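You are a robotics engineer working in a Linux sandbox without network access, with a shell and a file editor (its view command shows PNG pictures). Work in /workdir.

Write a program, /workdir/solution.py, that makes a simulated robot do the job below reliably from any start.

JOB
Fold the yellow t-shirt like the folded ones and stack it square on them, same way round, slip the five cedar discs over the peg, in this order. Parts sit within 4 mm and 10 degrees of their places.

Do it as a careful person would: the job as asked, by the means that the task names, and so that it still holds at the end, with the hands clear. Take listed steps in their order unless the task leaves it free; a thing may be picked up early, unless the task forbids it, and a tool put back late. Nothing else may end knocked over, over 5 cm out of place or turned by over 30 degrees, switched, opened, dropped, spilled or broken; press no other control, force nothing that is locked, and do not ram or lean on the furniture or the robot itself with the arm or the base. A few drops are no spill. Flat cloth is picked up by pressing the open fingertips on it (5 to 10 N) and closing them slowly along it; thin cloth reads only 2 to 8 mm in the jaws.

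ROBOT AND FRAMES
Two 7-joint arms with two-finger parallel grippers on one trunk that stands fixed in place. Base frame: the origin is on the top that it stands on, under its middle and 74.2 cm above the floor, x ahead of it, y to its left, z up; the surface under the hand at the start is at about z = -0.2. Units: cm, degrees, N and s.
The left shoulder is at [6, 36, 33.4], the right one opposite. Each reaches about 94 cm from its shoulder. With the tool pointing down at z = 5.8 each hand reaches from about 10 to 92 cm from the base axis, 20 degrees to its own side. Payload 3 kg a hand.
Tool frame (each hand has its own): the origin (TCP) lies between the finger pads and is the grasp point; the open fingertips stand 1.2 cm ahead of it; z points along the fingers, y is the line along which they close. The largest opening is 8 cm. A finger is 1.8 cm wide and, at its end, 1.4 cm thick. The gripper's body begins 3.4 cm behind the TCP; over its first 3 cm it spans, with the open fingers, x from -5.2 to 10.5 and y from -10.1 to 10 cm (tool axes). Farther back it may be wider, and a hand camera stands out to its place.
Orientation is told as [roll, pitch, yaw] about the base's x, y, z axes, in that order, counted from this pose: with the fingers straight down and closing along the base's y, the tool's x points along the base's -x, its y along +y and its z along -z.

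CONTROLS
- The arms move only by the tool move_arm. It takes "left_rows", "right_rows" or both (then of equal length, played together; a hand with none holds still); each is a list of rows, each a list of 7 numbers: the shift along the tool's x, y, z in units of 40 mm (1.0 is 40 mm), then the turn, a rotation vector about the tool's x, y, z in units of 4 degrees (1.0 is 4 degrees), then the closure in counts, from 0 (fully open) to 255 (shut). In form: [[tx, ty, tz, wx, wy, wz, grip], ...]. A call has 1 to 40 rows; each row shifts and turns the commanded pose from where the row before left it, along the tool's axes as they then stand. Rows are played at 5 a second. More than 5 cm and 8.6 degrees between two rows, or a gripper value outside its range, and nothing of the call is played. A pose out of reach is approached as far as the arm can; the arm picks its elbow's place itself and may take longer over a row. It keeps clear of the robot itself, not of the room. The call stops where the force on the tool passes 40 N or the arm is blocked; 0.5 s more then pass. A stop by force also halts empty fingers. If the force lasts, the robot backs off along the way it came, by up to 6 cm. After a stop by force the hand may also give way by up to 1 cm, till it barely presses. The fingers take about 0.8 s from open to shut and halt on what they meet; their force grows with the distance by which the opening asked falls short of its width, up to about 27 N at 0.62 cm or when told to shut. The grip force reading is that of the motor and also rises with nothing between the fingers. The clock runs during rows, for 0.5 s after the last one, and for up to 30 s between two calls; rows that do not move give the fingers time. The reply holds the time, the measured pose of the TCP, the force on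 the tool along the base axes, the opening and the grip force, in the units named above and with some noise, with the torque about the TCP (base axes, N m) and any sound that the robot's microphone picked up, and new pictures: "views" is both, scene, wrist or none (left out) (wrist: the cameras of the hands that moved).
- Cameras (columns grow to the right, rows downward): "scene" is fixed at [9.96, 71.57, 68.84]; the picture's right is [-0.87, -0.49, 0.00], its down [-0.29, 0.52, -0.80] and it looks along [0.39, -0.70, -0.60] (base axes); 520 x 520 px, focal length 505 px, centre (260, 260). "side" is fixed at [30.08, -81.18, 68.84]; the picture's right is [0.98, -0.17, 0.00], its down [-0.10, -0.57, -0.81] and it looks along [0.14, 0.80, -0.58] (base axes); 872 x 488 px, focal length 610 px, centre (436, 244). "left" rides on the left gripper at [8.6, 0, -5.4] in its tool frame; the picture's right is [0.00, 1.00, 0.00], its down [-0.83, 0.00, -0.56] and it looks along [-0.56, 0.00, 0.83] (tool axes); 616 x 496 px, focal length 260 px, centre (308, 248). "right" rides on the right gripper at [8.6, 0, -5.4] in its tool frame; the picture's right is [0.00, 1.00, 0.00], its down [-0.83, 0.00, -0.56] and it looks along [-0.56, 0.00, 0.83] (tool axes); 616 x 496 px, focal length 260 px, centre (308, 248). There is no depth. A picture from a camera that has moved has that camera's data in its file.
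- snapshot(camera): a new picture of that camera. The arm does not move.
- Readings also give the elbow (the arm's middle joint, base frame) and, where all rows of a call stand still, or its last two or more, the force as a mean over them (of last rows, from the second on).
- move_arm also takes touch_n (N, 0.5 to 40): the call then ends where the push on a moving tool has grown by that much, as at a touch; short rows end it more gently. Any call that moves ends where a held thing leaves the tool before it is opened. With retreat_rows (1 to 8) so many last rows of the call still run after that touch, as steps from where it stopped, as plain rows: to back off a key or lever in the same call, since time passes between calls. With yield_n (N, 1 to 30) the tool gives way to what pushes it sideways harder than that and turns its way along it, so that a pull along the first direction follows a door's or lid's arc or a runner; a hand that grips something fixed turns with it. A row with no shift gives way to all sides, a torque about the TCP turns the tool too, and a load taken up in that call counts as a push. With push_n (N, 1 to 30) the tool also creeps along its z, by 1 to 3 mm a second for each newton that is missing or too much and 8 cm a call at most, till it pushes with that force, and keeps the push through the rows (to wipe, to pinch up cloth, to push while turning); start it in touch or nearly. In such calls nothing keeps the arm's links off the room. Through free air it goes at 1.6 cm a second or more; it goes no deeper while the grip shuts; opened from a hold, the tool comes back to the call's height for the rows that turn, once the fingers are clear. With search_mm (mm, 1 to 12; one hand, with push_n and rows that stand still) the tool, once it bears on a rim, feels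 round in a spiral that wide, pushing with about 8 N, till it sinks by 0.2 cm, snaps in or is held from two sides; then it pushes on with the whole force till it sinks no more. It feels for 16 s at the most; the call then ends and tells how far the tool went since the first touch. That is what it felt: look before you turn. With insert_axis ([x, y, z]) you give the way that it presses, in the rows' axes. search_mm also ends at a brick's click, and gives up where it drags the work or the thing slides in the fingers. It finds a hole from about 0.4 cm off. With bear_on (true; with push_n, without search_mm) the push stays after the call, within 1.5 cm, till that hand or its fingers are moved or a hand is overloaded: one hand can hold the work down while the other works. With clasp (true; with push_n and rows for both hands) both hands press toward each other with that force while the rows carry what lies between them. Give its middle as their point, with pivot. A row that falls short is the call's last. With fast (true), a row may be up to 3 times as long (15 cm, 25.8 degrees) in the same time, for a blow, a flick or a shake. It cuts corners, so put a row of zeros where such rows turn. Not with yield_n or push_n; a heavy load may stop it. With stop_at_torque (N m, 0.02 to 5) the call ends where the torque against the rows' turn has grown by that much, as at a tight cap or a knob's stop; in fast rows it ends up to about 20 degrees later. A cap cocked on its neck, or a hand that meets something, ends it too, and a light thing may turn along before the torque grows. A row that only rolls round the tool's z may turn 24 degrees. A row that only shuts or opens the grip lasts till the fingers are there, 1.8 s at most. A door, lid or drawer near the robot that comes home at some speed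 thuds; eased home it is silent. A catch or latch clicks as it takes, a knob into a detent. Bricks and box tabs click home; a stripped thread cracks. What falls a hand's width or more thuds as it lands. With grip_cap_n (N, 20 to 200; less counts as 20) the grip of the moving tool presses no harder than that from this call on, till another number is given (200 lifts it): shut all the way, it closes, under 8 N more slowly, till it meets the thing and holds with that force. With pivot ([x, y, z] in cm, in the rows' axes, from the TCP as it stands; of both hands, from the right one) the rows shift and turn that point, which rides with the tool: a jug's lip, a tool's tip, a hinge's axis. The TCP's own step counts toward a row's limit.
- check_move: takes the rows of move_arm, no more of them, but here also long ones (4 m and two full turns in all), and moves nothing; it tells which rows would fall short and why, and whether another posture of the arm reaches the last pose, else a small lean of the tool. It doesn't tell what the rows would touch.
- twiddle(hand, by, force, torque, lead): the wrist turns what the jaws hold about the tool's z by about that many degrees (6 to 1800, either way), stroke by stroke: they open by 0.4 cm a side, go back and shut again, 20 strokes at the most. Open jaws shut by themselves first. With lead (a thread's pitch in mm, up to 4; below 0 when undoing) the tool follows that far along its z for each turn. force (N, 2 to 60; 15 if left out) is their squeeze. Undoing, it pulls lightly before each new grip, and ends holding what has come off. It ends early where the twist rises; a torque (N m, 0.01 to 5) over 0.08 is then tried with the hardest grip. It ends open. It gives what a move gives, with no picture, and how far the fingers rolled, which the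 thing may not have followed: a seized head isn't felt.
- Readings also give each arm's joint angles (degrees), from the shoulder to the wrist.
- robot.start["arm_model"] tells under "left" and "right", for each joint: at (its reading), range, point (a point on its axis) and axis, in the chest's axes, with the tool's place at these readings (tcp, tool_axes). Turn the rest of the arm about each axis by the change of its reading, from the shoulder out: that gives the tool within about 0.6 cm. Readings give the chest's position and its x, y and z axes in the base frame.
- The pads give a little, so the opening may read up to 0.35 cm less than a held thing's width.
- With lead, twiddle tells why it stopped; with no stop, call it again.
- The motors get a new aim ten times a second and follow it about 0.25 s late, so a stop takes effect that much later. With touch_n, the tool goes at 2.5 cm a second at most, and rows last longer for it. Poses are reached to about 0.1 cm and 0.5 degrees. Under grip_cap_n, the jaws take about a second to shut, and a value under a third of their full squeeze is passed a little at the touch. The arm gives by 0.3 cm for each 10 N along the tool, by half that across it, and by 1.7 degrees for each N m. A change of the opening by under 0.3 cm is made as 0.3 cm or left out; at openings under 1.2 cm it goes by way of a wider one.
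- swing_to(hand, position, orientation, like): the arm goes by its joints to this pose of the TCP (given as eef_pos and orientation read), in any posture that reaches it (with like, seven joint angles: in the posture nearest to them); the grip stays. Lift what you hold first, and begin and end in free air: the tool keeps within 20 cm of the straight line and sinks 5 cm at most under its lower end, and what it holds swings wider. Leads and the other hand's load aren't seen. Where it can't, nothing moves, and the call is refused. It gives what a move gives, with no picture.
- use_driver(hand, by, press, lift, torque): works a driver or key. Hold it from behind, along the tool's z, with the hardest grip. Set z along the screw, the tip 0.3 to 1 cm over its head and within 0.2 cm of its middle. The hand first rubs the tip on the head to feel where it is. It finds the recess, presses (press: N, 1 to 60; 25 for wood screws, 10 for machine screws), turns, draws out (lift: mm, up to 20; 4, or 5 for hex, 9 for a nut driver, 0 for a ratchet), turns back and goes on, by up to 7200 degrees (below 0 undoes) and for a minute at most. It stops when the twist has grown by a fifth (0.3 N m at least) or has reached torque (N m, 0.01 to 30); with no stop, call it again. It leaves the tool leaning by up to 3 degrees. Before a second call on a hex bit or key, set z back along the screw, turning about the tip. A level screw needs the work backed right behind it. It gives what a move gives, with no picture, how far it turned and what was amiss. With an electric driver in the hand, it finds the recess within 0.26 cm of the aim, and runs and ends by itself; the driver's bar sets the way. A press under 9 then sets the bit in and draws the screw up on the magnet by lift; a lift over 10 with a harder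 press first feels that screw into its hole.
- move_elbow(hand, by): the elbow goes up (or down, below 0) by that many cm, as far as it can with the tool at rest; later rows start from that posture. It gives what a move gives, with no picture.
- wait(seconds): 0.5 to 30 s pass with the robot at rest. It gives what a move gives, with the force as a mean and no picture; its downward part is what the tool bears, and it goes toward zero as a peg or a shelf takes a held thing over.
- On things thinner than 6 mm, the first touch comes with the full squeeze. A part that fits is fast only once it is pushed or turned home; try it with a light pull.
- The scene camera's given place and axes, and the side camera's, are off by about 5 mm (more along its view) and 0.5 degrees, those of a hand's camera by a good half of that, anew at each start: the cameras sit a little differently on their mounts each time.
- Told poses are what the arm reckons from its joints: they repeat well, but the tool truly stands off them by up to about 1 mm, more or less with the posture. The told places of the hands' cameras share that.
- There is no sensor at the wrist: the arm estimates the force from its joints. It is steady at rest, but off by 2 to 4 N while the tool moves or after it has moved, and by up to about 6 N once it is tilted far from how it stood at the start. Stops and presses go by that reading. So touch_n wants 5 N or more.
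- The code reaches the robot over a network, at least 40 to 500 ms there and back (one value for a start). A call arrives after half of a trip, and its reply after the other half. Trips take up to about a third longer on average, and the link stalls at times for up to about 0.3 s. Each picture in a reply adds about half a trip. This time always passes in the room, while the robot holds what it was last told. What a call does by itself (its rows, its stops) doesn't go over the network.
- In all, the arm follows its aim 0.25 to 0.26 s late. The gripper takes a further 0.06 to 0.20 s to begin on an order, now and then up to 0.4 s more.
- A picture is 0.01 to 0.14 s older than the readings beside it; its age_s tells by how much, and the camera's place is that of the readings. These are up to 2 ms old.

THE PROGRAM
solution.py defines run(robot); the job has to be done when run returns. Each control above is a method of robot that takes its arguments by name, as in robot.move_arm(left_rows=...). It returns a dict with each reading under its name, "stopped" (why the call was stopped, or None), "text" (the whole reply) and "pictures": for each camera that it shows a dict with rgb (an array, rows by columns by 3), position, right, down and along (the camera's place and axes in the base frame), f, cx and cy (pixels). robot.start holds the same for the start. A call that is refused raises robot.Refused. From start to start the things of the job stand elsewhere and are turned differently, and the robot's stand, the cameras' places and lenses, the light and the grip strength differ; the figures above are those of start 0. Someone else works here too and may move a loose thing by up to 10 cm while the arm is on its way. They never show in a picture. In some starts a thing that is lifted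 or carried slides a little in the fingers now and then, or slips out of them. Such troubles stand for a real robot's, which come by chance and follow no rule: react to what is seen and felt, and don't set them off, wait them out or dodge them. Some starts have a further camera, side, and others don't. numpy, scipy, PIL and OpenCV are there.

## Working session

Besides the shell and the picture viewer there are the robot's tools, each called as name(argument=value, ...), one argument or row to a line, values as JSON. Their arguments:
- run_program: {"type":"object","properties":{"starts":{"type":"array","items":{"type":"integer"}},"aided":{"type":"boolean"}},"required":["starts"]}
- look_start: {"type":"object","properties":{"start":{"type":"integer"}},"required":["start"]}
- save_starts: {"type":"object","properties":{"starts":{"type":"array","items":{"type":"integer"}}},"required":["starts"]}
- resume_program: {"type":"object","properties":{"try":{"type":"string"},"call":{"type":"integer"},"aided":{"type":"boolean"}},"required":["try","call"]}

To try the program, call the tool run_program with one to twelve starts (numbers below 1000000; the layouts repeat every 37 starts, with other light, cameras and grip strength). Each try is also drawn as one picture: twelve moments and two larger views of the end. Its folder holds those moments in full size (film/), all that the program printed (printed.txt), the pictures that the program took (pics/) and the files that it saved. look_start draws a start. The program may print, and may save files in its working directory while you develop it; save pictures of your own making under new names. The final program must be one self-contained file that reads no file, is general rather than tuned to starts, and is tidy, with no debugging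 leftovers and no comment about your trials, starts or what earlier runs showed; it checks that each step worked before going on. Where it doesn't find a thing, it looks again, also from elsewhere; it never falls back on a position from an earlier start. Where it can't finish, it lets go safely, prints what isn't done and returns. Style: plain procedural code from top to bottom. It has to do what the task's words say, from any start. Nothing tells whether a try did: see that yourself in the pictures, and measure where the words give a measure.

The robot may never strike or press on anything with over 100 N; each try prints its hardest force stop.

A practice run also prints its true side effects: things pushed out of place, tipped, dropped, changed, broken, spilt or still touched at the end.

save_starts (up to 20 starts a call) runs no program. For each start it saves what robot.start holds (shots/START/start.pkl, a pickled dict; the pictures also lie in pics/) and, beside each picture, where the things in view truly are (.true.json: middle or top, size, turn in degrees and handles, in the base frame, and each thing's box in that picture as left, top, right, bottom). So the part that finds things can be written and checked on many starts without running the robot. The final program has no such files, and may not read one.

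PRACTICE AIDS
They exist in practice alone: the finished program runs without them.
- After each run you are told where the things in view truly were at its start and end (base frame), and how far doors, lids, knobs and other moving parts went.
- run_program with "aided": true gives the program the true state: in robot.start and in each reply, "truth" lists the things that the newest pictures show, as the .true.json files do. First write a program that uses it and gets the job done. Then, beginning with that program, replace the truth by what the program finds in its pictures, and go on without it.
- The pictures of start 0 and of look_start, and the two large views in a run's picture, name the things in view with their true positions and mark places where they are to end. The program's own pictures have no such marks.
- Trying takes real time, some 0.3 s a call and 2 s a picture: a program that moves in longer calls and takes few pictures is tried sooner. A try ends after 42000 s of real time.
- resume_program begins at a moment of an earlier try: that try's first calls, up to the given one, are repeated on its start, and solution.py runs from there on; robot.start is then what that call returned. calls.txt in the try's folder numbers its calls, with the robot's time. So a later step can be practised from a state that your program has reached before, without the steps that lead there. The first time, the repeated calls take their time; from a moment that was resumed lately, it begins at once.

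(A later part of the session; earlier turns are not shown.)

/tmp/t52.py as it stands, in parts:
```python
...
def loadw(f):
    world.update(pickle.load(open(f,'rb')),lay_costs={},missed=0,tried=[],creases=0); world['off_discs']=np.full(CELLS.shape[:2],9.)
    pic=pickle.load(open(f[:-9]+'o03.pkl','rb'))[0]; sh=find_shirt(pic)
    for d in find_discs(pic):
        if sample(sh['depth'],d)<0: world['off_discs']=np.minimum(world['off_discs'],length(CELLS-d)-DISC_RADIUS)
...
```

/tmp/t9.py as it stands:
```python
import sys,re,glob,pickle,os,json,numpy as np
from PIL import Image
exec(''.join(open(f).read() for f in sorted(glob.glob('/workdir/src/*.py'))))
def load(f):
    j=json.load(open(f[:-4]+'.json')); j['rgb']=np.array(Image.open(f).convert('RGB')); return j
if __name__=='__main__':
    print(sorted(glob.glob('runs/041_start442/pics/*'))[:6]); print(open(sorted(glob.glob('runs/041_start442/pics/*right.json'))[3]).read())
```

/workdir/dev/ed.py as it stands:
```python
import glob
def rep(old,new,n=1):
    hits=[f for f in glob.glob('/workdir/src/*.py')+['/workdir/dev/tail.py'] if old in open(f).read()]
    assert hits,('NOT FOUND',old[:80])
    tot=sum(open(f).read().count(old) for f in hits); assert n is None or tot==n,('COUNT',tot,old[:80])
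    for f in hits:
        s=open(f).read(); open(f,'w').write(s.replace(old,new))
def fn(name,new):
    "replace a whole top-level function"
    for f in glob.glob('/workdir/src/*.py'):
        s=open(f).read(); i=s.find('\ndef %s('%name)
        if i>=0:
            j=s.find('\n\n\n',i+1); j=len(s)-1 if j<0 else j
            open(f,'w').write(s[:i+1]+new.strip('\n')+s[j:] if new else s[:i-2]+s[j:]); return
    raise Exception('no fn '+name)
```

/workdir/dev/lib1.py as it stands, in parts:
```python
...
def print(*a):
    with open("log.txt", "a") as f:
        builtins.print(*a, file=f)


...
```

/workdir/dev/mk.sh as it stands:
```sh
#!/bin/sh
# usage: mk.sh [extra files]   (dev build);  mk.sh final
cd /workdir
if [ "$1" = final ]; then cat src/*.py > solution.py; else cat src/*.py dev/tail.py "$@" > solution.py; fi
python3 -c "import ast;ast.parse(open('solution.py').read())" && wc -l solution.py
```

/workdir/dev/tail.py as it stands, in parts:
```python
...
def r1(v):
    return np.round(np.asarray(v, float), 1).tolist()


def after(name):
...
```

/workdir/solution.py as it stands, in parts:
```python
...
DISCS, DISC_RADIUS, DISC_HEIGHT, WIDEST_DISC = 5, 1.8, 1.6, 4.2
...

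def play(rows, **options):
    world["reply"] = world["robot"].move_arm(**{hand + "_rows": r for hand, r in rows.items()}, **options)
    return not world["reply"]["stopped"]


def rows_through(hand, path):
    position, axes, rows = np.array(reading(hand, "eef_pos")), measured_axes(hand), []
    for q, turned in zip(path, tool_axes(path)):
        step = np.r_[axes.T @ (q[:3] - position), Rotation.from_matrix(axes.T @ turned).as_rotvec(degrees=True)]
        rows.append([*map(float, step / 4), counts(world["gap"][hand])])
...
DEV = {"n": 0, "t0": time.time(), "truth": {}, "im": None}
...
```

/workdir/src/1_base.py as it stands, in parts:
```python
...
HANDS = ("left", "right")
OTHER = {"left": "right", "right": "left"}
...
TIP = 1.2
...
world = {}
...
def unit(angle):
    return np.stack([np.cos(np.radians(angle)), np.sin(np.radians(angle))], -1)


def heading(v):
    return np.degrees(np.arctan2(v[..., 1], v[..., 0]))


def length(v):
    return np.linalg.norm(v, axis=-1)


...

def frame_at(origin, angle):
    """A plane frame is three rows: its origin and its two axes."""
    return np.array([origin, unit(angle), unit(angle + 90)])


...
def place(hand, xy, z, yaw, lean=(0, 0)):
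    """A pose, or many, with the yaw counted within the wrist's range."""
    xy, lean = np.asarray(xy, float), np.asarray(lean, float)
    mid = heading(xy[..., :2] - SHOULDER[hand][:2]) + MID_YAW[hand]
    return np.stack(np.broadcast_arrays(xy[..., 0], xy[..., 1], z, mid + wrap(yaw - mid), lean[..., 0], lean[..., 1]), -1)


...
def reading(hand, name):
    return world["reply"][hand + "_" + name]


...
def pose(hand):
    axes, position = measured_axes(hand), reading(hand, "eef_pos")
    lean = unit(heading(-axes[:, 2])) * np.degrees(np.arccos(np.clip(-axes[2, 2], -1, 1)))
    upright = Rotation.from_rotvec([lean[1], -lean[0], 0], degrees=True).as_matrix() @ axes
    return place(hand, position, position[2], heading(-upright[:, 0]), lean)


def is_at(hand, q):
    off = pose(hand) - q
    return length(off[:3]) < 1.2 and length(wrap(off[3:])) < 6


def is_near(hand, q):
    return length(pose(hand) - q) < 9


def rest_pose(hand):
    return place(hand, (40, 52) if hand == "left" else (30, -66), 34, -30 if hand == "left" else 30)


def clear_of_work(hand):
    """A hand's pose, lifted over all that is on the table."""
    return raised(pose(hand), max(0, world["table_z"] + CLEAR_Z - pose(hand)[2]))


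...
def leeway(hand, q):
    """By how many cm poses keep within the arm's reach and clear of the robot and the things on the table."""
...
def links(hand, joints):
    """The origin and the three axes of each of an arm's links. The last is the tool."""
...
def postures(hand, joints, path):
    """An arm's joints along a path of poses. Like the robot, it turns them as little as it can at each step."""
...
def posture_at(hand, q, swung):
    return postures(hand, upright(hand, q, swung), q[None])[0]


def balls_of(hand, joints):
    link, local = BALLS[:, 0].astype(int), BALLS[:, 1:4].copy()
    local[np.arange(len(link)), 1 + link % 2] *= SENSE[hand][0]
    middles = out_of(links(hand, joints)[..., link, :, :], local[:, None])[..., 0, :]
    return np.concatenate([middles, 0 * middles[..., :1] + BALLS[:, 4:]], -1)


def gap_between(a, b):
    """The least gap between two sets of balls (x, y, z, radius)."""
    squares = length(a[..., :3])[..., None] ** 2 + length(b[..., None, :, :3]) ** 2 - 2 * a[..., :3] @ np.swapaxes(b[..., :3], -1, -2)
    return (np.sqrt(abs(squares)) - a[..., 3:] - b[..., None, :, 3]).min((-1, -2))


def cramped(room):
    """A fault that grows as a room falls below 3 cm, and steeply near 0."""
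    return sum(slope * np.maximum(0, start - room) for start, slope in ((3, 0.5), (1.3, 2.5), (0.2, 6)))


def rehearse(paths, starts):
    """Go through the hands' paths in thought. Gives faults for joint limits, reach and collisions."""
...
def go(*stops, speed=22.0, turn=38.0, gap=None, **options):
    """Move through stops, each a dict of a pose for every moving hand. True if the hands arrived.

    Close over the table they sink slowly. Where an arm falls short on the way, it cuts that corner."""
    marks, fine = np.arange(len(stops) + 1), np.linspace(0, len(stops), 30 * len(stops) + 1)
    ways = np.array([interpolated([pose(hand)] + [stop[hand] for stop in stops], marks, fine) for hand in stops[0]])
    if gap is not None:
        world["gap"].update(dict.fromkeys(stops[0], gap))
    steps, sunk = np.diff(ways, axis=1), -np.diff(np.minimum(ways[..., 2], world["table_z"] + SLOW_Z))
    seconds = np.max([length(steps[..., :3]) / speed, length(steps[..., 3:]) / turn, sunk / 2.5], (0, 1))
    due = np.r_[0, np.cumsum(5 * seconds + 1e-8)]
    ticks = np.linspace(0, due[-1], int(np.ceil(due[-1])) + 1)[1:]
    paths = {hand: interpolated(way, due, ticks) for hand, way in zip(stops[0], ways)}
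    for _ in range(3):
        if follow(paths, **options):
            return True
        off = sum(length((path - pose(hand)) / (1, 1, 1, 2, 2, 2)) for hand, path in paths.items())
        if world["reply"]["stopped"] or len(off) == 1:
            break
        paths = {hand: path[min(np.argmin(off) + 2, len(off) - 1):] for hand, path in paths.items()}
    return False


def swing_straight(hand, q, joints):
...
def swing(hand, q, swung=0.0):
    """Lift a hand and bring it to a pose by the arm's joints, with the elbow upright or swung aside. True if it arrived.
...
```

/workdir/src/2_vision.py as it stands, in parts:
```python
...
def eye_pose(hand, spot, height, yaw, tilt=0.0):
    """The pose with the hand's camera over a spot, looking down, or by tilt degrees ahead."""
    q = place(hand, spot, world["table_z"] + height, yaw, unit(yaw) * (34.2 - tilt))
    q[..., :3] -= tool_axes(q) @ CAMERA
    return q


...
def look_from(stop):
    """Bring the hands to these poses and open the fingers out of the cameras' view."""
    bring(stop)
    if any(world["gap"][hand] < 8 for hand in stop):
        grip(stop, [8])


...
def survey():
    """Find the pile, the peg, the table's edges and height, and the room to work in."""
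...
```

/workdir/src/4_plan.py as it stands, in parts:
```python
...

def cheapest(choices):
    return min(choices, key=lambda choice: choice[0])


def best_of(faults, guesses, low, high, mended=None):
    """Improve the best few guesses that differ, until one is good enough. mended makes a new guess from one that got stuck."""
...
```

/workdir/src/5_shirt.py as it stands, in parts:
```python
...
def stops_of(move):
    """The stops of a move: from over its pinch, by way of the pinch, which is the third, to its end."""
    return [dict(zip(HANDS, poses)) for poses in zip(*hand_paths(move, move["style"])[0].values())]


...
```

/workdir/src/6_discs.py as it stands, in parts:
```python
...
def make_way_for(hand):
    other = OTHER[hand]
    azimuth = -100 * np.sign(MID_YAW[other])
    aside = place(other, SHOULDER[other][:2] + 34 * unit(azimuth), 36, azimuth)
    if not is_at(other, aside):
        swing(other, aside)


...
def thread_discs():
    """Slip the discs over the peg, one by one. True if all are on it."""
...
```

```bash
cd /workdir && grep -B3 "pinch False" runs/053_*/log.txt | grep -E "closed|pinch F" | cut -c6-130; cat > /tmp/t58.py <<'E'
exec(open('/tmp/t52.py').read().split("if __name__=='__main__':\n  for k")[0])
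d='runs/053_start535'; loadw(d+'/world.pkl'); m=pickle.load(open(d+'/m09.pkl','rb'))
above=stops_of(m)[0]; sw=m['style'].reshape(2,-1)[:,0]
J={h:posture_at(h,above[h],s) for h,s in zip(HANDS,sw)}; print({h:(above[h].round(1),J[h].round()) for h in HANDS})
rest=posture_at('left',rest_pose('left'),0); print('rest-goal',(rest-J['left']).round())
hit=J['left']+[-23,-18,15,25,28,8,-53]; R=balls_of('right',J['right'])
print('gap at hit',gap_between(balls_of('left',hit),R), links('left',hit)[6,0].round(1))
P=np.linspace(rest,J['left'],21); print(gap_between(balls_of('left',P),R).round(1)); print(links('left',P)[::2,6,0].round())
# all two-hand moves: gaps of either order
import collections
rows=[]
for d in sorted(glob.glob('runs/05[023]_*')):
    world.update(pickle.load(open(d+'/world.pkl','rb')))
    poses = eye_pose('right', world['work'][0], 50, heading(world["work"][1]) + np.array([0, 30, -30, 60, -60, 90, -90, 130, 180]), 10); view=poses[np.argmax(np.minimum(leeway('right', poses), 3))]
    S={'left':posture_at('left',rest_pose('left'),0),'right':posture_at('right',view,0)}; RR=posture_at('right',rest_pose('right'),0)
    log=open(d+'/log.txt').read()
    for f in sorted(glob.glob(d+'/m*.pkl')):
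        m=pickle.load(open(f,'rb')); above=stops_of(m)[0]; sw=m['style'].reshape(2,-1)[:,0]
        J={h:posture_at(h,above[h],s) for h,s in zip(HANDS,sw)}
        left,right=(balls_of(h,np.linspace(S[h],J[h],32)) for h in HANDS); r2=balls_of('right',np.linspace(RR,J['right'],32))
        lf,rf=(min(gap_between(left[1:], right[i]).min(), gap_between(right[1:], left[-1 - i]).min()) for i in (0, -1))
        pk=min(gap_between(left,r2[0]).min(),gap_between(r2,left[-1]).min())
        seg=log.split('look o'+f[-6:-4])[1].split('pinch')[0].split('look o')[0]
        if 'REFUSED' in seg or max(lf,rf)<2: print(f[5:],m.get('hold'),m['tuck'],'Lfirst %.1f Rfirst %.1f parked %.1f end %.1f'%(lf,rf,pk,gap_between(left[-1],right[-1])),'REF'*seg.count('REFUSED'),'leant' in seg)
E
python3 /tmp/t58.py
```

```text
053_start544/log.txt-[785.7 3478]    closed [0.23, 0.43]
053_start544/log.txt-[810.6 3605]    closed [0.25, 0.41]
053_start544/log.txt:[813.8 3629]    pinch False [('left', 5.78, 0.3, 1.5, 7.0), ('right', 5.81, 0.0, 1.5, 6.9)]
053_start544/log.txt-[860.0 3745]    closed [0.23, 0.43]
053_start544/log.txt-[877.0 3828]    closed [0.25, 0.41]
053_start544/log.txt:[881.0 3850]    pinch False [('left', 5.83, 0.1, 1.5, 5.6), ('right', 5.83, 0.2, 1.5, 8.2)]
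053_start544/log.txt-[1042.2 4278]    closed [0.22, 0.31]
053_start544/log.txt-[1054.1 4339]    closed [0.25, 0.34]
053_start544/log.txt:[1072.3 4446]    pinch False [('left', 5.78, 0.1, 1.5, 7.5), ('right', 5.81, 0.0, 1.6, 4.9)]
053_start544/log.txt-[1436.9 5494]    closed [0.23, 0.34]
053_start544/log.txt-[1448.3 5559]    closed [0.25, 0.38]
053_start544/log.txt:[1457.1 5627]    pinch False [('left', 5.8, 0.1, 1.5, 6.9), ('right', 5.8, 0.1, 1.5, 5.3)]
{'left': (array([ 33.3, -32.6,  16.1,   4.1, -19.9,  -1.4]), array([ 73.,  42.,  -1.,  83., -24.,  52.,  91.])), 'right': (array([ 49.4, -31.5,  16.1, 184.1,  19.9,   1.4]), array([  15.,    8.,   -9.,  134.,    2.,   58., -180.]))}
rest-goal [ -98.  -73.    1.   65.   24.   11. -146.]
gap at hit -0.38909294457420485 [ 30.9 -17.3  17.6]
[45.7 45.4 45.2 45.  44.9 43.8 40.5 37.  32.8 28.2 23.6 18.7 13.9  9.1
  4.3 -1.1 -3.5 -6.5 -1.   4.4  2.8]
[[ 40.  52.  34.]
 [ 46.  48.  34.]
 [ 51.  42.  34.]
 [ 56.  34.  34.]
 [ 59.  25.  33.]
 [ 60.  16.  31.]
 [ 59.   5.  29.]
 [ 56.  -6.  26.]
 [ 51. -16.  23.]
 [ 43. -25.  20.]
 [ 33. -33.  16.]]
050_start482/m20.pkl None True Lfirst -2.6 Rfirst -3.9 parked -1.0 end 2.8  False
050_start484/m08.pkl None True Lfirst -0.1 Rfirst -1.8 parked -0.1 end 6.3  False
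050_start485/m10.pkl None True Lfirst -3.5 Rfirst 1.6 parked 1.2 end 1.6  True
050_start486/m16.pkl ('edge', -1, 1) False Lfirst -0.7 Rfirst -6.3 parked 1.2 end 4.6  False
050_start486/m20.pkl None True Lfirst -5.5 Rfirst 0.0 parked 0.0 end 0.0  False
050_start486/m22.pkl None True Lfirst -7.3 Rfirst -0.0 parked -0.0 end -0.0  False
050_start486/m24.pkl None True Lfirst -7.0 Rfirst 0.2 parked 0.2 end 0.2  True
050_start486/m27.pkl ('edge', 1, -1) False Lfirst -7.8 Rfirst -5.6 parked -1.2 end 2.1  False
050_start486/m34.pkl ('edge', -1, -1) False Lfirst 2.7 Rfirst -3.4 parked 2.5 end 4.7 REFREFREF False
050_start486/m43.pkl None True Lfirst -5.0 Rfirst -1.2 parked -2.8 end -1.2 REFREFREF False
050_start487/m07.pkl None True Lfirst 1.3 Rfirst -1.9 parked -1.9 end 1.4 REFREFREF False
050_start491/m06.pkl ('edge', 1, 1) False Lfirst 0.6 Rfirst -7.2 parked -1.1 end 2.0  False
052_start495/m08.pkl None True Lfirst -0.3 Rfirst -2.7 parked -1.9 end 2.8 REF False
052_start496/m09.pkl None True Lfirst 1.8 Rfirst -5.6 parked -0.4 end 2.9  False
052_start496/m43.pkl None True Lfirst 1.5 Rfirst -5.3 parked -0.0 end 2.8  False
052_start505/m12.pkl None True Lfirst -0.9 Rfirst -4.3 parked -3.0 end 2.9 REF False
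052_start505/m34.pkl None True Lfirst -0.4 Rfirst -2.7 parked -2.2 end 2.8 REF False
052_start507/m12.pkl None True Lfirst 1.9 Rfirst -1.5 parked -1.3 end 2.9  False
052_start519/m08.pkl None True Lfirst -0.1 Rfirst -6.6 parked -1.4 end 2.9  False
052_start522/m07.pkl None True Lfirst -2.4 Rfirst -5.0 parked 1.2 end 2.9  False
052_start522/m17.pkl None True Lfirst 1.0 Rfirst -8.7 parked -1.6 end 2.7 REF False
052_start523/m07.pkl None True Lfirst 1.7 Rfirst -8.4 parked 1.5 end 2.9  False
053_start505/m08.pkl None True Lfirst -0.8 Rfirst -2.3 parked -2.8 end 2.5 REF False
053_start524/m09.pkl None True Lfirst -2.4 Rfirst -7.4 parked 3.4 end 8.0  False
053_start524/m17.pkl None True Lfirst -2.1 Rfirst -8.9 parked 1.1 end 3.3  False
053_start532/m10.pkl None True Lfirst -0.4 Rfirst -1.9 parked -2.0 end 2.9 REF False
053_start532/m26.pkl None True Lfirst -0.7 Rfirst -2.7 parked -2.3 end 2.8 REF False
053_start534/m11.pkl None True Lfirst -0.2 Rfirst -6.7 parked -3.4 end 2.8 REF False
053_start535/m09.pkl None True Lfirst -0.3 Rfirst -6.5 parked -2.4 end 2.8 REF True
053_start542/m09.pkl None True Lfirst -1.0 Rfirst -6.8 parked 0.3 end 3.7  False
053_start544/m09.pkl None True Lfirst -6.9 Rfirst -5.4 parked -1.4 end 2.8  False
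053_start544/m29.pkl None True Lfirst 0.9 Rfirst -8.4 parked -0.5 end 2.7  False
053_start579/m07.pkl None True Lfirst -1.2 Rfirst -7.0 parked 0.7 end 6.4 REF False
```

```bash
cd /workdir && cat > /tmp/e3.py <<'E'
exec(open('/workdir/dev/ed.py').read())
fn('bring','''
def plan_approach(stop, joints):
    """Which of two hands swings first, and to what pose and joints, so that the arms keep well apart.

    That is its own pose, or one beside it where it waits for the other hand."""
    offs = np.array([np.zeros(6)] + [np.r_[by * unit(azimuth), by / 4, 0, 0, 0] for by in (12, 24) for azimuth in range(0, 360, 30)])
    choices = []
    for hand, other in OTHER.items():
        ways = np.linspace(stop[hand], stop[hand] + offs, 4, axis=1)
        waiting = postures(hand, joints[hand], ways)[:, -1]
        first, last = (balls_of(hand, np.linspace(waiting, end, 16, axis=1)) for end in (reading(hand, "joint angles"), joints[hand]))
        second = balls_of(other, np.linspace(reading(other, "joint angles"), joints[other], 30))
        gaps = np.array([gap_between(a, b).min(-1) for a, b in ((first, second[0]), (last[:, :1], second), (last, second[-1]))])
        costs = sum(cramped(gaps - 3) ** 2) + (length(rehearse({hand: ways[:, -1:]}, {hand: waiting})) ** 2 + 2) * length(offs) / 12
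        best = np.argmin(costs)
        choices.append((costs[best], hand, ways[best, -1], waiting[best]))
    return cheapest(choices)[1:]


def bring(stop, swung=(0, 0)):
    """Lift the hands and swing them to these poses. True if they came near.

    Where one arm bars the other's way, it goes back and lets that one go first."""
    if not all(is_at(hand, clear_of_work(hand)) for hand in stop):
        go({hand: clear_of_work(hand) for hand in stop})
    swung, order = dict(zip(HANDS, swung)), list(stop)
    joints = {hand: posture_at(hand, q, swung[hand]) for hand, q in stop.items()}
    if len(stop) == 2:
        first, q, waiting = plan_approach(stop, joints)
        order = (OTHER[first], first) if is_at(first, q) or swing_straight(first, q, waiting) else (first, OTHER[first])
    for hand in order:
        other = OTHER[hand]
        if not (is_at(hand, stop[hand]) or swing(hand, stop[hand], swung[hand]) or is_near(hand, stop[hand])):
            if other in stop and not is_at(other, rest_pose(other)) and swing(other, rest_pose(other)):
                swing(hand, stop[hand], swung[hand])
                swing(other, stop[other], swung[other])
    return all(is_near(hand, q) for hand, q in stop.items())
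''')
rep('''def cheapest(choices):
    return min(choices, key=lambda choice: choice[0])


''','')
rep('''def frame_at(origin, angle):''','''def cheapest(choices):
    return min(choices, key=lambda choice: choice[0])


def frame_at(origin, angle):''')
rep("length(steps[..., 3:]) / turn, sunk / 2.5], (0, 1))","length(steps[..., 3:]) / turn, sunk / 2.5, -sunk / 6], (0, 1))")
rep("Close over the table they sink slowly.","Close over the table they sink and rise slowly.")
E
python3 /tmp/e3.py; cat > /tmp/t59.py <<'E'
exec(open('/tmp/t52.py').read().split("if __name__=='__main__':\n  for k")[0])
n=w=0
for d in sorted(glob.glob('runs/05[023]_*')):
    world.update(pickle.load(open(d+'/world.pkl','rb')))
    poses = eye_pose('right', world['work'][0], 50, heading(world["work"][1]) + np.array([0, 30, -30, 60, -60, 90, -90, 130, 180]), 10); view=poses[np.argmax(np.minimum(leeway('right', poses), 3))]
    V={'left':rest_pose('left'),'right':view}; S={h:posture_at(h,V[h],0) for h in HANDS}
    def test(S,stop,J):
        world['reply']={h+'_joint angles':S[h].tolist() for h in HANDS}
        t=time.time(); h,q,wj=plan_approach(stop,J); t=time.time()-t; o=OTHER[h]
        a,c=(balls_of(h,np.linspace(x,y,60)) for x,y in((S[h],wj),(wj,J[h]))); b=balls_of(o,np.linspace(S[o],J[o],60))
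        g=np.array([gap_between(a,b[0]).min(),gap_between(a[-1],b).min(),gap_between(c,b[-1]).min()]); e=min(gap_between(c[-1],b[-1]),gap_between(a[0],b[0]))
        return h,(q-stop[h])[:2].round(),g.round(1),round(e,1),t
    for f in sorted(glob.glob(d+'/m*.pkl')):
        m=pickle.load(open(f,'rb')); above=stops_of(m)[0]; sw=m['style'].reshape(2,-1)[:,0]
        J={h:posture_at(h,above[h],s) for h,s in zip(HANDS,sw)}
        for tag,r in (('to',test(S,above,J)),('back',test(J,V,S))):
            if tag=='to': n+=1; w+=r[1].any()
            if r[2].min()<min(2,r[3]-0.3): print(f[5:],m['tuck'],tag,*r[:4])
print(n,w,r[4])
E
python3 /tmp/t59.py; grep -A4 "MOVE crease\|MOVE fold" runs/053_start544/log.txt | grep closed | cut -c14-60 | tr '\n' ' '
```

```text
050_start486/m27.pkl False to left [-6. 10.] [-4.   0.8  0.7] 2.1
052_start495/m08.pkl True back right [-12.  21.] [ 0.5  0.5 38.7] 2.8
052_start505/m12.pkl True back right [12. 21.] [ 0.3  0.3 45.4] 2.9
052_start505/m34.pkl True back right [12. 21.] [ 0.7  0.7 45.4] 2.8
052_start522/m17.pkl True back right [-21.  12.] [ 1.7  1.4 37.5] 2.7
053_start505/m08.pkl True back left [ -6. -10.] [-1.1 45.1 45.5] 2.5
053_start532/m10.pkl True back left [ -6. -10.] [-0.9 40.2 40.2] 2.9
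053_start532/m26.pkl True back left [ -6. -10.] [-1.5 40.2 40.2] 2.8
053_start534/m11.pkl True back right [12. 21.] [ 1.1  1.1 45.3] 2.8
053_start535/m09.pkl True back right [-12.  21.] [ 0.7  0.4 37.6] 2.8
393 61 0.03926205635070801
   closed [0.32, 0.36]    closed [0.34, 0.43]    closed [0.68, 0.85]    closed [0.23, 0.43]    closed [0.25, 0.41]    closed [0.23, 0.43]    closed [0.25, 0.41]     closed [0.22, 0.31]     closed [0.25, 0.34]     closed [0.31, 0.31]     closed [0.23, 0.34]     closed [0.25, 0.38]     closed [0.32, 0.45]     closed [0.81, 0.83] 
```

```bash
cd /workdir && cat dev/r2.py; cat > dev/r15.py <<'E'


_lower = lower_to_disc


def lower_to_disc(hand, q, opening):
    return _lower(hand, q, 6.6)


def plan_grasp(discs, failed):
    yaws = heading(world["pile"]["frame"][1]) - 1 + np.array([90, -90])
    poses = np.array([place("right", disc, world["table_z"] + 1.6, yaw, lean * unit(yaw)) for disc in discs for yaw in yaws for lean in (0, 12)])
    make_way_for("right")
    return "right", poses[np.argmax(leeway("right", poses))]


after("close_on_disc")(lambda out, hand: log("   close_on_disc", out, reading(hand, "finger_gap"), r1(pose(hand)[2] - TIP - world["table_z"])))
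after("grip")(lambda out, hands, gaps, **k: log("     grip", r1(gaps), [reading(h, "finger_gap") for h in hands]))
_slip = slip_over_peg


def slip_over_peg(spot):
    _slip(spot)
    raise StopIteration


def run(robot):
    world.update(robot=robot, reply=robot.start, gap=dict.fromkeys(HANDS, 8), table_z=0.0, obstacles={}, lay_costs={},
                 camera_shift={hand: np.zeros(3) for hand in HANDS}, moves_left=60, missed=0, creases=0, tried=[], last_tip=np.inf)
    survey()
    try:
        thread_discs()
    except StopIteration:
        pass
    look_from({hand: clear_of_work(hand) for hand in HANDS})
E
dev/mk.sh dev/r15.py
```

```text
def run(robot):
    world.update(robot=robot, reply=robot.start, gap=dict.fromkeys(HANDS, 8), table_z=0.0, obstacles={})
    if not survey():
        return print("no survey")
    shirt = look_at_shirt()
    world["free"] = np.minimum(world["free"], -shirt["depth"])
    world["obstacles"]["heap"] = (shirt["depth"], 9)
    print(thread_discs())
1959 solution.py
```

run_program(
  starts=[524,542],
  aided=true,
)

```text
start 524: the program ran to its end; ended at 148 s after 76 calls; force stops 0; side effects: none; picture: runs/054_start524/film.png
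truly, at the start (base frame, cm): yellow t-shirt middle [52.1, -28.5, 2.9], its own corners (two of the hem, then the upper outer ends) [[48.7, -28.6, 0.7], [50.9, -30.1, 0.0], [54.9, -38.6, 0.0], [52.6, -18.2, 0.0]], the middle of its top edge [56.8, -28.3, 0.1], 22% lying open; cedar disc middle [28.8, 13.0, 1.5], turned 86.0 degrees; cedar disc middle [29.3, 19.6, 1.5], turned 86.0 degrees; cedar disc middle [29.8, 26.2, 1.5], turned 86.0 degrees; cedar disc middle [30.3, 32.7, 1.5], turned 86.0 degrees; cedar disc middle [30.7, 39.3, 1.5], turned 86.0 degrees; folded green t-shirt middle [57.8, 28.9, 3.8], turned 87.0 degrees; folded blue t-shirt middle [58.0, 29.7, 1.7], turned 85.0 degrees; washing board middle [53.8, 29.6, 4.7], turned 86.0 degrees; orange towel middle [66.6, 55.6, 2.4], its own corners [[67.5, 63.7, 0.4], [56.7, 54.5, 1.4], [75.2, 50.0, 0.2], [63.6, 61.9, 5.2]], 24% lying open; cedar board middle [29.8, 26.2, 0.3], turned 86.0 degrees
truly, at the end (base frame, cm): yellow t-shirt middle [52.1, -28.5, 2.9], its own corners (two of the hem, then the upper outer ends) [[48.7, -28.6, 0.7], [50.9, -30.1, 0.0], [54.9, -38.6, 0.0], [52.6, -18.2, 0.0]], the middle of its top edge [56.8, -28.3, 0.1], 22% lying open; cedar disc middle [39.4, 30.7, 1.5], turned 147.0 degrees; cedar disc middle [29.2, 19.6, 1.5], turned 86.0 degrees; cedar disc middle [29.7, 26.2, 1.5], turned 86.0 degrees; cedar disc middle [30.2, 32.8, 1.5], turned 86.0 degrees; cedar disc middle [30.7, 39.3, 1.5], turned 86.0 degrees; cedar board middle [29.7, 26.2, 0.3], turned 86.0 degrees; washing board middle [53.8, 29.6, 4.7], turned 86.0 degrees; folded green t-shirt middle [57.8, 28.9, 3.8], turned 87.0 degrees; folded blue t-shirt middle [58.0, 29.7, 1.7], turned 85.0 degrees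; orange towel middle [66.6, 55.6, 2.4], its own corners [[67.5, 63.7, 0.4], [56.7, 54.5, 1.4], [75.2, 50.0, 0.2], [63.6, 61.9, 5.2]], 24% lying open

start 542: the program ran to its end; ended at 130 s after 72 calls; force stops 0; side effects: none; picture: runs/054_start542/film.png
truly, at the start (base frame, cm): yellow t-shirt middle [46.2, -46.8, 2.4], its own corners (two of the hem, then the upper outer ends) [[42.8, -47.4, 0.2], [45.3, -48.5, -0.5], [50.5, -56.3, -0.5], [45.1, -36.5, -0.4]], the middle of its top edge [50.8, -45.9, -0.4], 22% lying open; cedar disc middle [26.9, 4.2, 1.0], turned 75.0 degrees; cedar disc middle [28.6, 10.6, 1.0], turned 75.0 degrees; cedar disc middle [26.6, 18.5, 0.7], turned 142.0 degrees; cedar disc middle [31.9, 23.3, 1.0], turned 75.0 degrees; cedar disc middle [34.0, 33.3, 0.8], turned 88.0 degrees; folded green t-shirt middle [58.2, 14.7, 3.3], turned 76.0 degrees; washing board middle [54.4, 16.2, 4.2], turned 75.0 degrees; folded blue t-shirt middle [58.5, 15.5, 1.2], turned 74.0 degrees; cedar board middle [30.2, 17.0, -0.2], turned 75.0 degrees; orange towel middle [71.8, 39.4, 1.9], its own corners [[74.2, 47.1, -0.1], [61.9, 40.1, 0.9], [79.2, 32.2, -0.3], [70.1, 46.1, 4.7]], 24% lying open
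truly, at the end (base frame, cm): yellow t-shirt middle [46.2, -46.8, 2.4], its own corners (two of the hem, then the upper outer ends) [[42.8, -47.4, 0.2], [45.3, -48.5, -0.5], [50.5, -56.3, -0.5], [45.1, -36.5, -0.4]], the middle of its top edge [50.8, -45.9, -0.4], 22% lying open; cedar disc middle [40.4, 20.1, 1.0], turned 138.0 degrees; cedar disc middle [28.6, 10.6, 1.0], turned 75.0 degrees; cedar disc middle [26.6, 18.5, 0.7], turned 142.0 degrees; cedar disc middle [32.0, 23.3, 1.0], turned 75.0 degrees; cedar disc middle [34.1, 33.3, 0.7], turned 88.0 degrees; cedar board middle [30.3, 17.0, -0.2], turned 75.0 degrees; washing board middle [54.4, 16.3, 4.2], turned 75.0 degrees; folded green t-shirt middle [58.2, 14.7, 3.3], turned 76.0 degrees; folded blue t-shirt middle [58.5, 15.5, 1.2], turned 74.0 degrees; orange towel middle [71.8, 39.4, 1.9], its own corners [[74.2, 47.1, -0.1], [61.9, 40.1, 0.9], [79.2, 32.2, -0.3], [70.1, 46.1, 4.7]], 24% lying open
```

```bash
cd /workdir && for s in 524 542; do grep -m1 -B6 "close_on_disc" runs/054_start$s/log.txt | cut -c1-120; echo; done; cat src/3_model.py
```

```text
[ 81.6   52]    discs [[28.8, 13.0], [29.2, 19.7], [29.7, 26.3], [30.1, 32.9], [30.7, 39.6]] err [0.1, 0.1, 0.1, 0.2, 0.
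[ 92.0   57]    touch False z 1.66 [28.72, 13.02] [0.1, 0.7, 1.0] 6.56
[ 92.0   57]    lower 0.46 6.6 [28.7, 13.0, 1.6, 85.5, -0.0, -0.0]  
[ 93.8   60]      grip [4.5, 0.0, 0.0] [5.41]
[ 95.1   62]      grip [6.0, 6.0] [6.01]
[ 98.4   65]      grip [4.5, 0.0, 0.0] [3.55]
[ 98.4   65]    close_on_disc True 3.55 1.3

[ 68.2   44]    discs [[26.8, 4.2], [28.5, 10.5], [26.4, 18.0], [31.8, 23.1]] err [0.1, 0.2, 0.6, 0.2]
[ 77.8   49]    touch False z 1.64 [26.87, 4.15] [-0.5, 0.1, 1.4] 6.59
[ 77.8   49]    lower 0.44 6.6 [26.9, 4.2, 1.1, 73.4, -0.2, 0.1]  
[ 79.4   52]      grip [4.5, 0.0, 0.0] [5.44]
[ 80.6   53]      grip [6.0, 6.0] [6.05]
[ 83.3   56]      grip [4.5, 0.0, 0.0] [3.58]
[ 83.3   56]    close_on_disc True 3.58 1.3



# ---------------------------------------------------------------- how the shirt lies

SHIRT_RIM = resample(SHIRT, 1.5)
SHIRT_DEPTH = depth_in(region(SHIRT + (40, 0)))


def in_shirt(points):
    return sample(SHIRT_DEPTH, points + (40, 0))


def past_crease(lie, points):
    """A lie is [x, y, turn, crease angle, crease offset]: the flat shirt, folded once along a line, on the table."""
    return (points - (0, 21)) @ unit(lie[3]) - lie[4]


def mirrored(lie, points):
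    return points - 2 * past_crease(lie, points)[..., None] * unit(lie[3])


def on_table(lie, points):
    points = np.asarray(points, float)
    return out_of(frame_at(lie[:2], lie[2]), np.where(past_crease(lie, points)[..., None] > 0, mirrored(lie, points), points))


def misfit(lie, shirt):
    rim = into(frame_at(lie[:2], lie[2]), shirt["outline"][::2])
    inside = np.minimum(np.maximum(in_shirt(rim), in_shirt(mirrored(lie, rim))), -past_crease(lie, rim) - 0.3)
    outside = np.minimum(sample(shirt["depth"], on_table(lie, SHIRT_RIM)), 0)
    dot = 0 if shirt["dot"] is None else max(0, length(on_table(lie, DOT) - shirt["dot"]) - 1.5)
    return np.r_[inside, outside, [dot] * 8]


def refine(lie, shirt):
    for scale in (2.0, 0.7):
        lie = optimize.least_squares(misfit, lie, args=(shirt,), loss="cauchy", f_scale=scale, x_scale=[1, 1, 3, 3, 1], max_nfev=20).x
    return np.minimum(abs(misfit(lie, shirt)), 4).mean(), lie


def fit_shirt(shirt):
    """The lie that explains the shirt's outline best, and its mean error."""
    angles = np.arange(0, 360, 5)
    rays = unit(angles)
    seen = (shirt["outline"] @ rays.T).max(0)
    turned = (np.arange(len(angles)) - np.arange(len(angles))[:, None]) % len(angles)
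    guesses = []
    for angle in range(0, 360, 10):
        for offset in range(0, 28, 2):
            extent = (on_table([0, 0, 0, angle, offset], SHIRT_RIM) @ rays.T).max(0)
            gaps = seen - extent[turned]
            shifts = 2 * gaps @ rays / len(angles)
            errors = abs(gaps - shifts @ rays.T).mean(1)
            for turn in np.flatnonzero((errors < np.roll(errors, 1)) & (errors <= np.roll(errors, -1)) & (errors < 2.2)):
                lie = np.r_[shifts[turn], angles[turn], angle, offset]
                guesses.append((np.minimum(abs(misfit(lie, shirt)), 4).mean(), lie))
    starts = []
    for error, lie in sorted(guesses, key=lambda guess: guess[0]):
        if len(starts) < 10 and all(abs(wrap(lie[2:4] - other[2:4])).max() > 25 for other in starts):
            starts.append(lie)
    return min([refine(lie, shirt) for lie in starts], key=lambda fit: fit[0], default=(np.inf, None))


def face_of(lie, shirt):
    """1 if the main part of the shirt lies face up, -1 if face down, 0 if that can't be seen."""
    part = -1 if past_crease(lie, DOT) > 0 else 1
    if abs(past_crease(lie, DOT)) < 1:
        return 0
    if shirt["dot"] is not None:
        return part
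    return -part if in_shirt(mirrored(lie, DOT)) < -1 else 0


def lies_single(lie, point):
    return abs(past_crease(lie, point)) < 3 or in_shirt(mirrored(lie, point)) < -1.5


def sleeve_on_top(shirt, lie, side):
    """Whether a sleeve lies flipped over onto the chest. A crease that is lifted under it would leave it there."""
    frame = frame_at(lie[:2], lie[2])
    return sample(shirt["depth"], out_of(frame, (21 * side, 27.5))) < -2 and flap_edge(shirt, frame, (4 * side, 22), (12 * side, 34)) > 1


def inward_from(shirt, point):
    ring = unit(np.arange(0, 360, 10))
    return unit(heading(np.clip(sample(shirt["depth"], point + 2.5 * ring) + 0.3, 0, 0.6) @ ring))


def inside_corner(shirt, corner):
    """The spot to pinch for a corner of the outline: on the bare table, and deeper after each miss."""
    aim = corner + (1.5 + world["missed"]) * inward_from(shirt, corner)
    off = length(CELLS - aim) + 5 * np.maximum(0, 2.8 - world["free"]) + 20 * (shirt["depth"] < 0.7)
    return CELLS[np.unravel_index(np.argmin(off), off.shape)]


def tips_of(shirt):
    """Corners that stick out of the outline, sharpest first: (bluntness, where to pinch, inward direction)."""
    outline = shirt["outline"]
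    blunt = sample(cv2.GaussianBlur(shirt["mask"].astype(np.float32), (0, 0), 3.0 * PX), outline)
    corners = np.flatnonzero(blunt == ndimage.minimum_filter1d(blunt, 13, mode="wrap"))
    spots = [inside_corner(shirt, outline[i]) for i in corners]
    return sorted([(blunt[i] + length(spot - outline[i]) / 50, spot, inward_from(shirt, outline[i])) for i, spot in zip(corners, spots)],
                  key=lambda tip: tip[0])
```

```bash
cd /workdir && cat > /tmp/e4.py <<'E'
exec(open('/workdir/dev/ed.py').read())
fn('play','''
def play(rows, **options):
    robot = world["robot"]
    try:
        world["reply"] = robot.move_arm(**{hand + "_rows": r for hand, r in rows.items()}, **options)
    except robot.Refused:
        return False
    return not world["reply"]["stopped"]
''')
rep("moves_left=60","moves_left=75")
E
python3 /tmp/e4.py; dev/mk.sh final; python3 - <<'E'
import ast,re,builtins
s=open('/workdir/solution.py').read(); t=ast.parse(s)
names=[n.name for n in t.body if isinstance(n,ast.FunctionDef)]+[x.id for n in t.body if isinstance(n,ast.Assign) for tg in n.targets for x in ast.walk(tg) if isinstance(x,ast.Name)]
print('unused',[n for n in names if len(re.findall(r'\b'+n+r'\b',s))<2],'dups',{n for n in names if names.count(n)>1})
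stored={x.id for x in ast.walk(t) if isinstance(x,ast.Name) and isinstance(x.ctx,ast.Store)}|{a.arg for a in ast.walk(t) if isinstance(a,ast.arg)}|{n.name for n in ast.walk(t) if isinstance(n,ast.FunctionDef)}
print('undefined',{x.id for x in ast.walk(t) if isinstance(x,ast.Name)}-stored-set(dir(builtins)))
print('longest line',max(map(len,s.split('\n'))), re.findall(r'.*(?:open\(|pickle|truth|DEV|print\().*',s))
E
cp solution.py /tmp/final_a.py
```

```text
1713 solution.py
unused [] dups set()
undefined {'np', 'ndimage', 'itertools', 'Rotation', 'cv2', 'optimize'}
longest line 137 ['        print("The pile, the peg or the shirt wasn\'t found.")', '        print("Not done: the shirt isn\'t folded and stacked squarely.")', '        print("Not done: not all five discs are on the peg.")']
```

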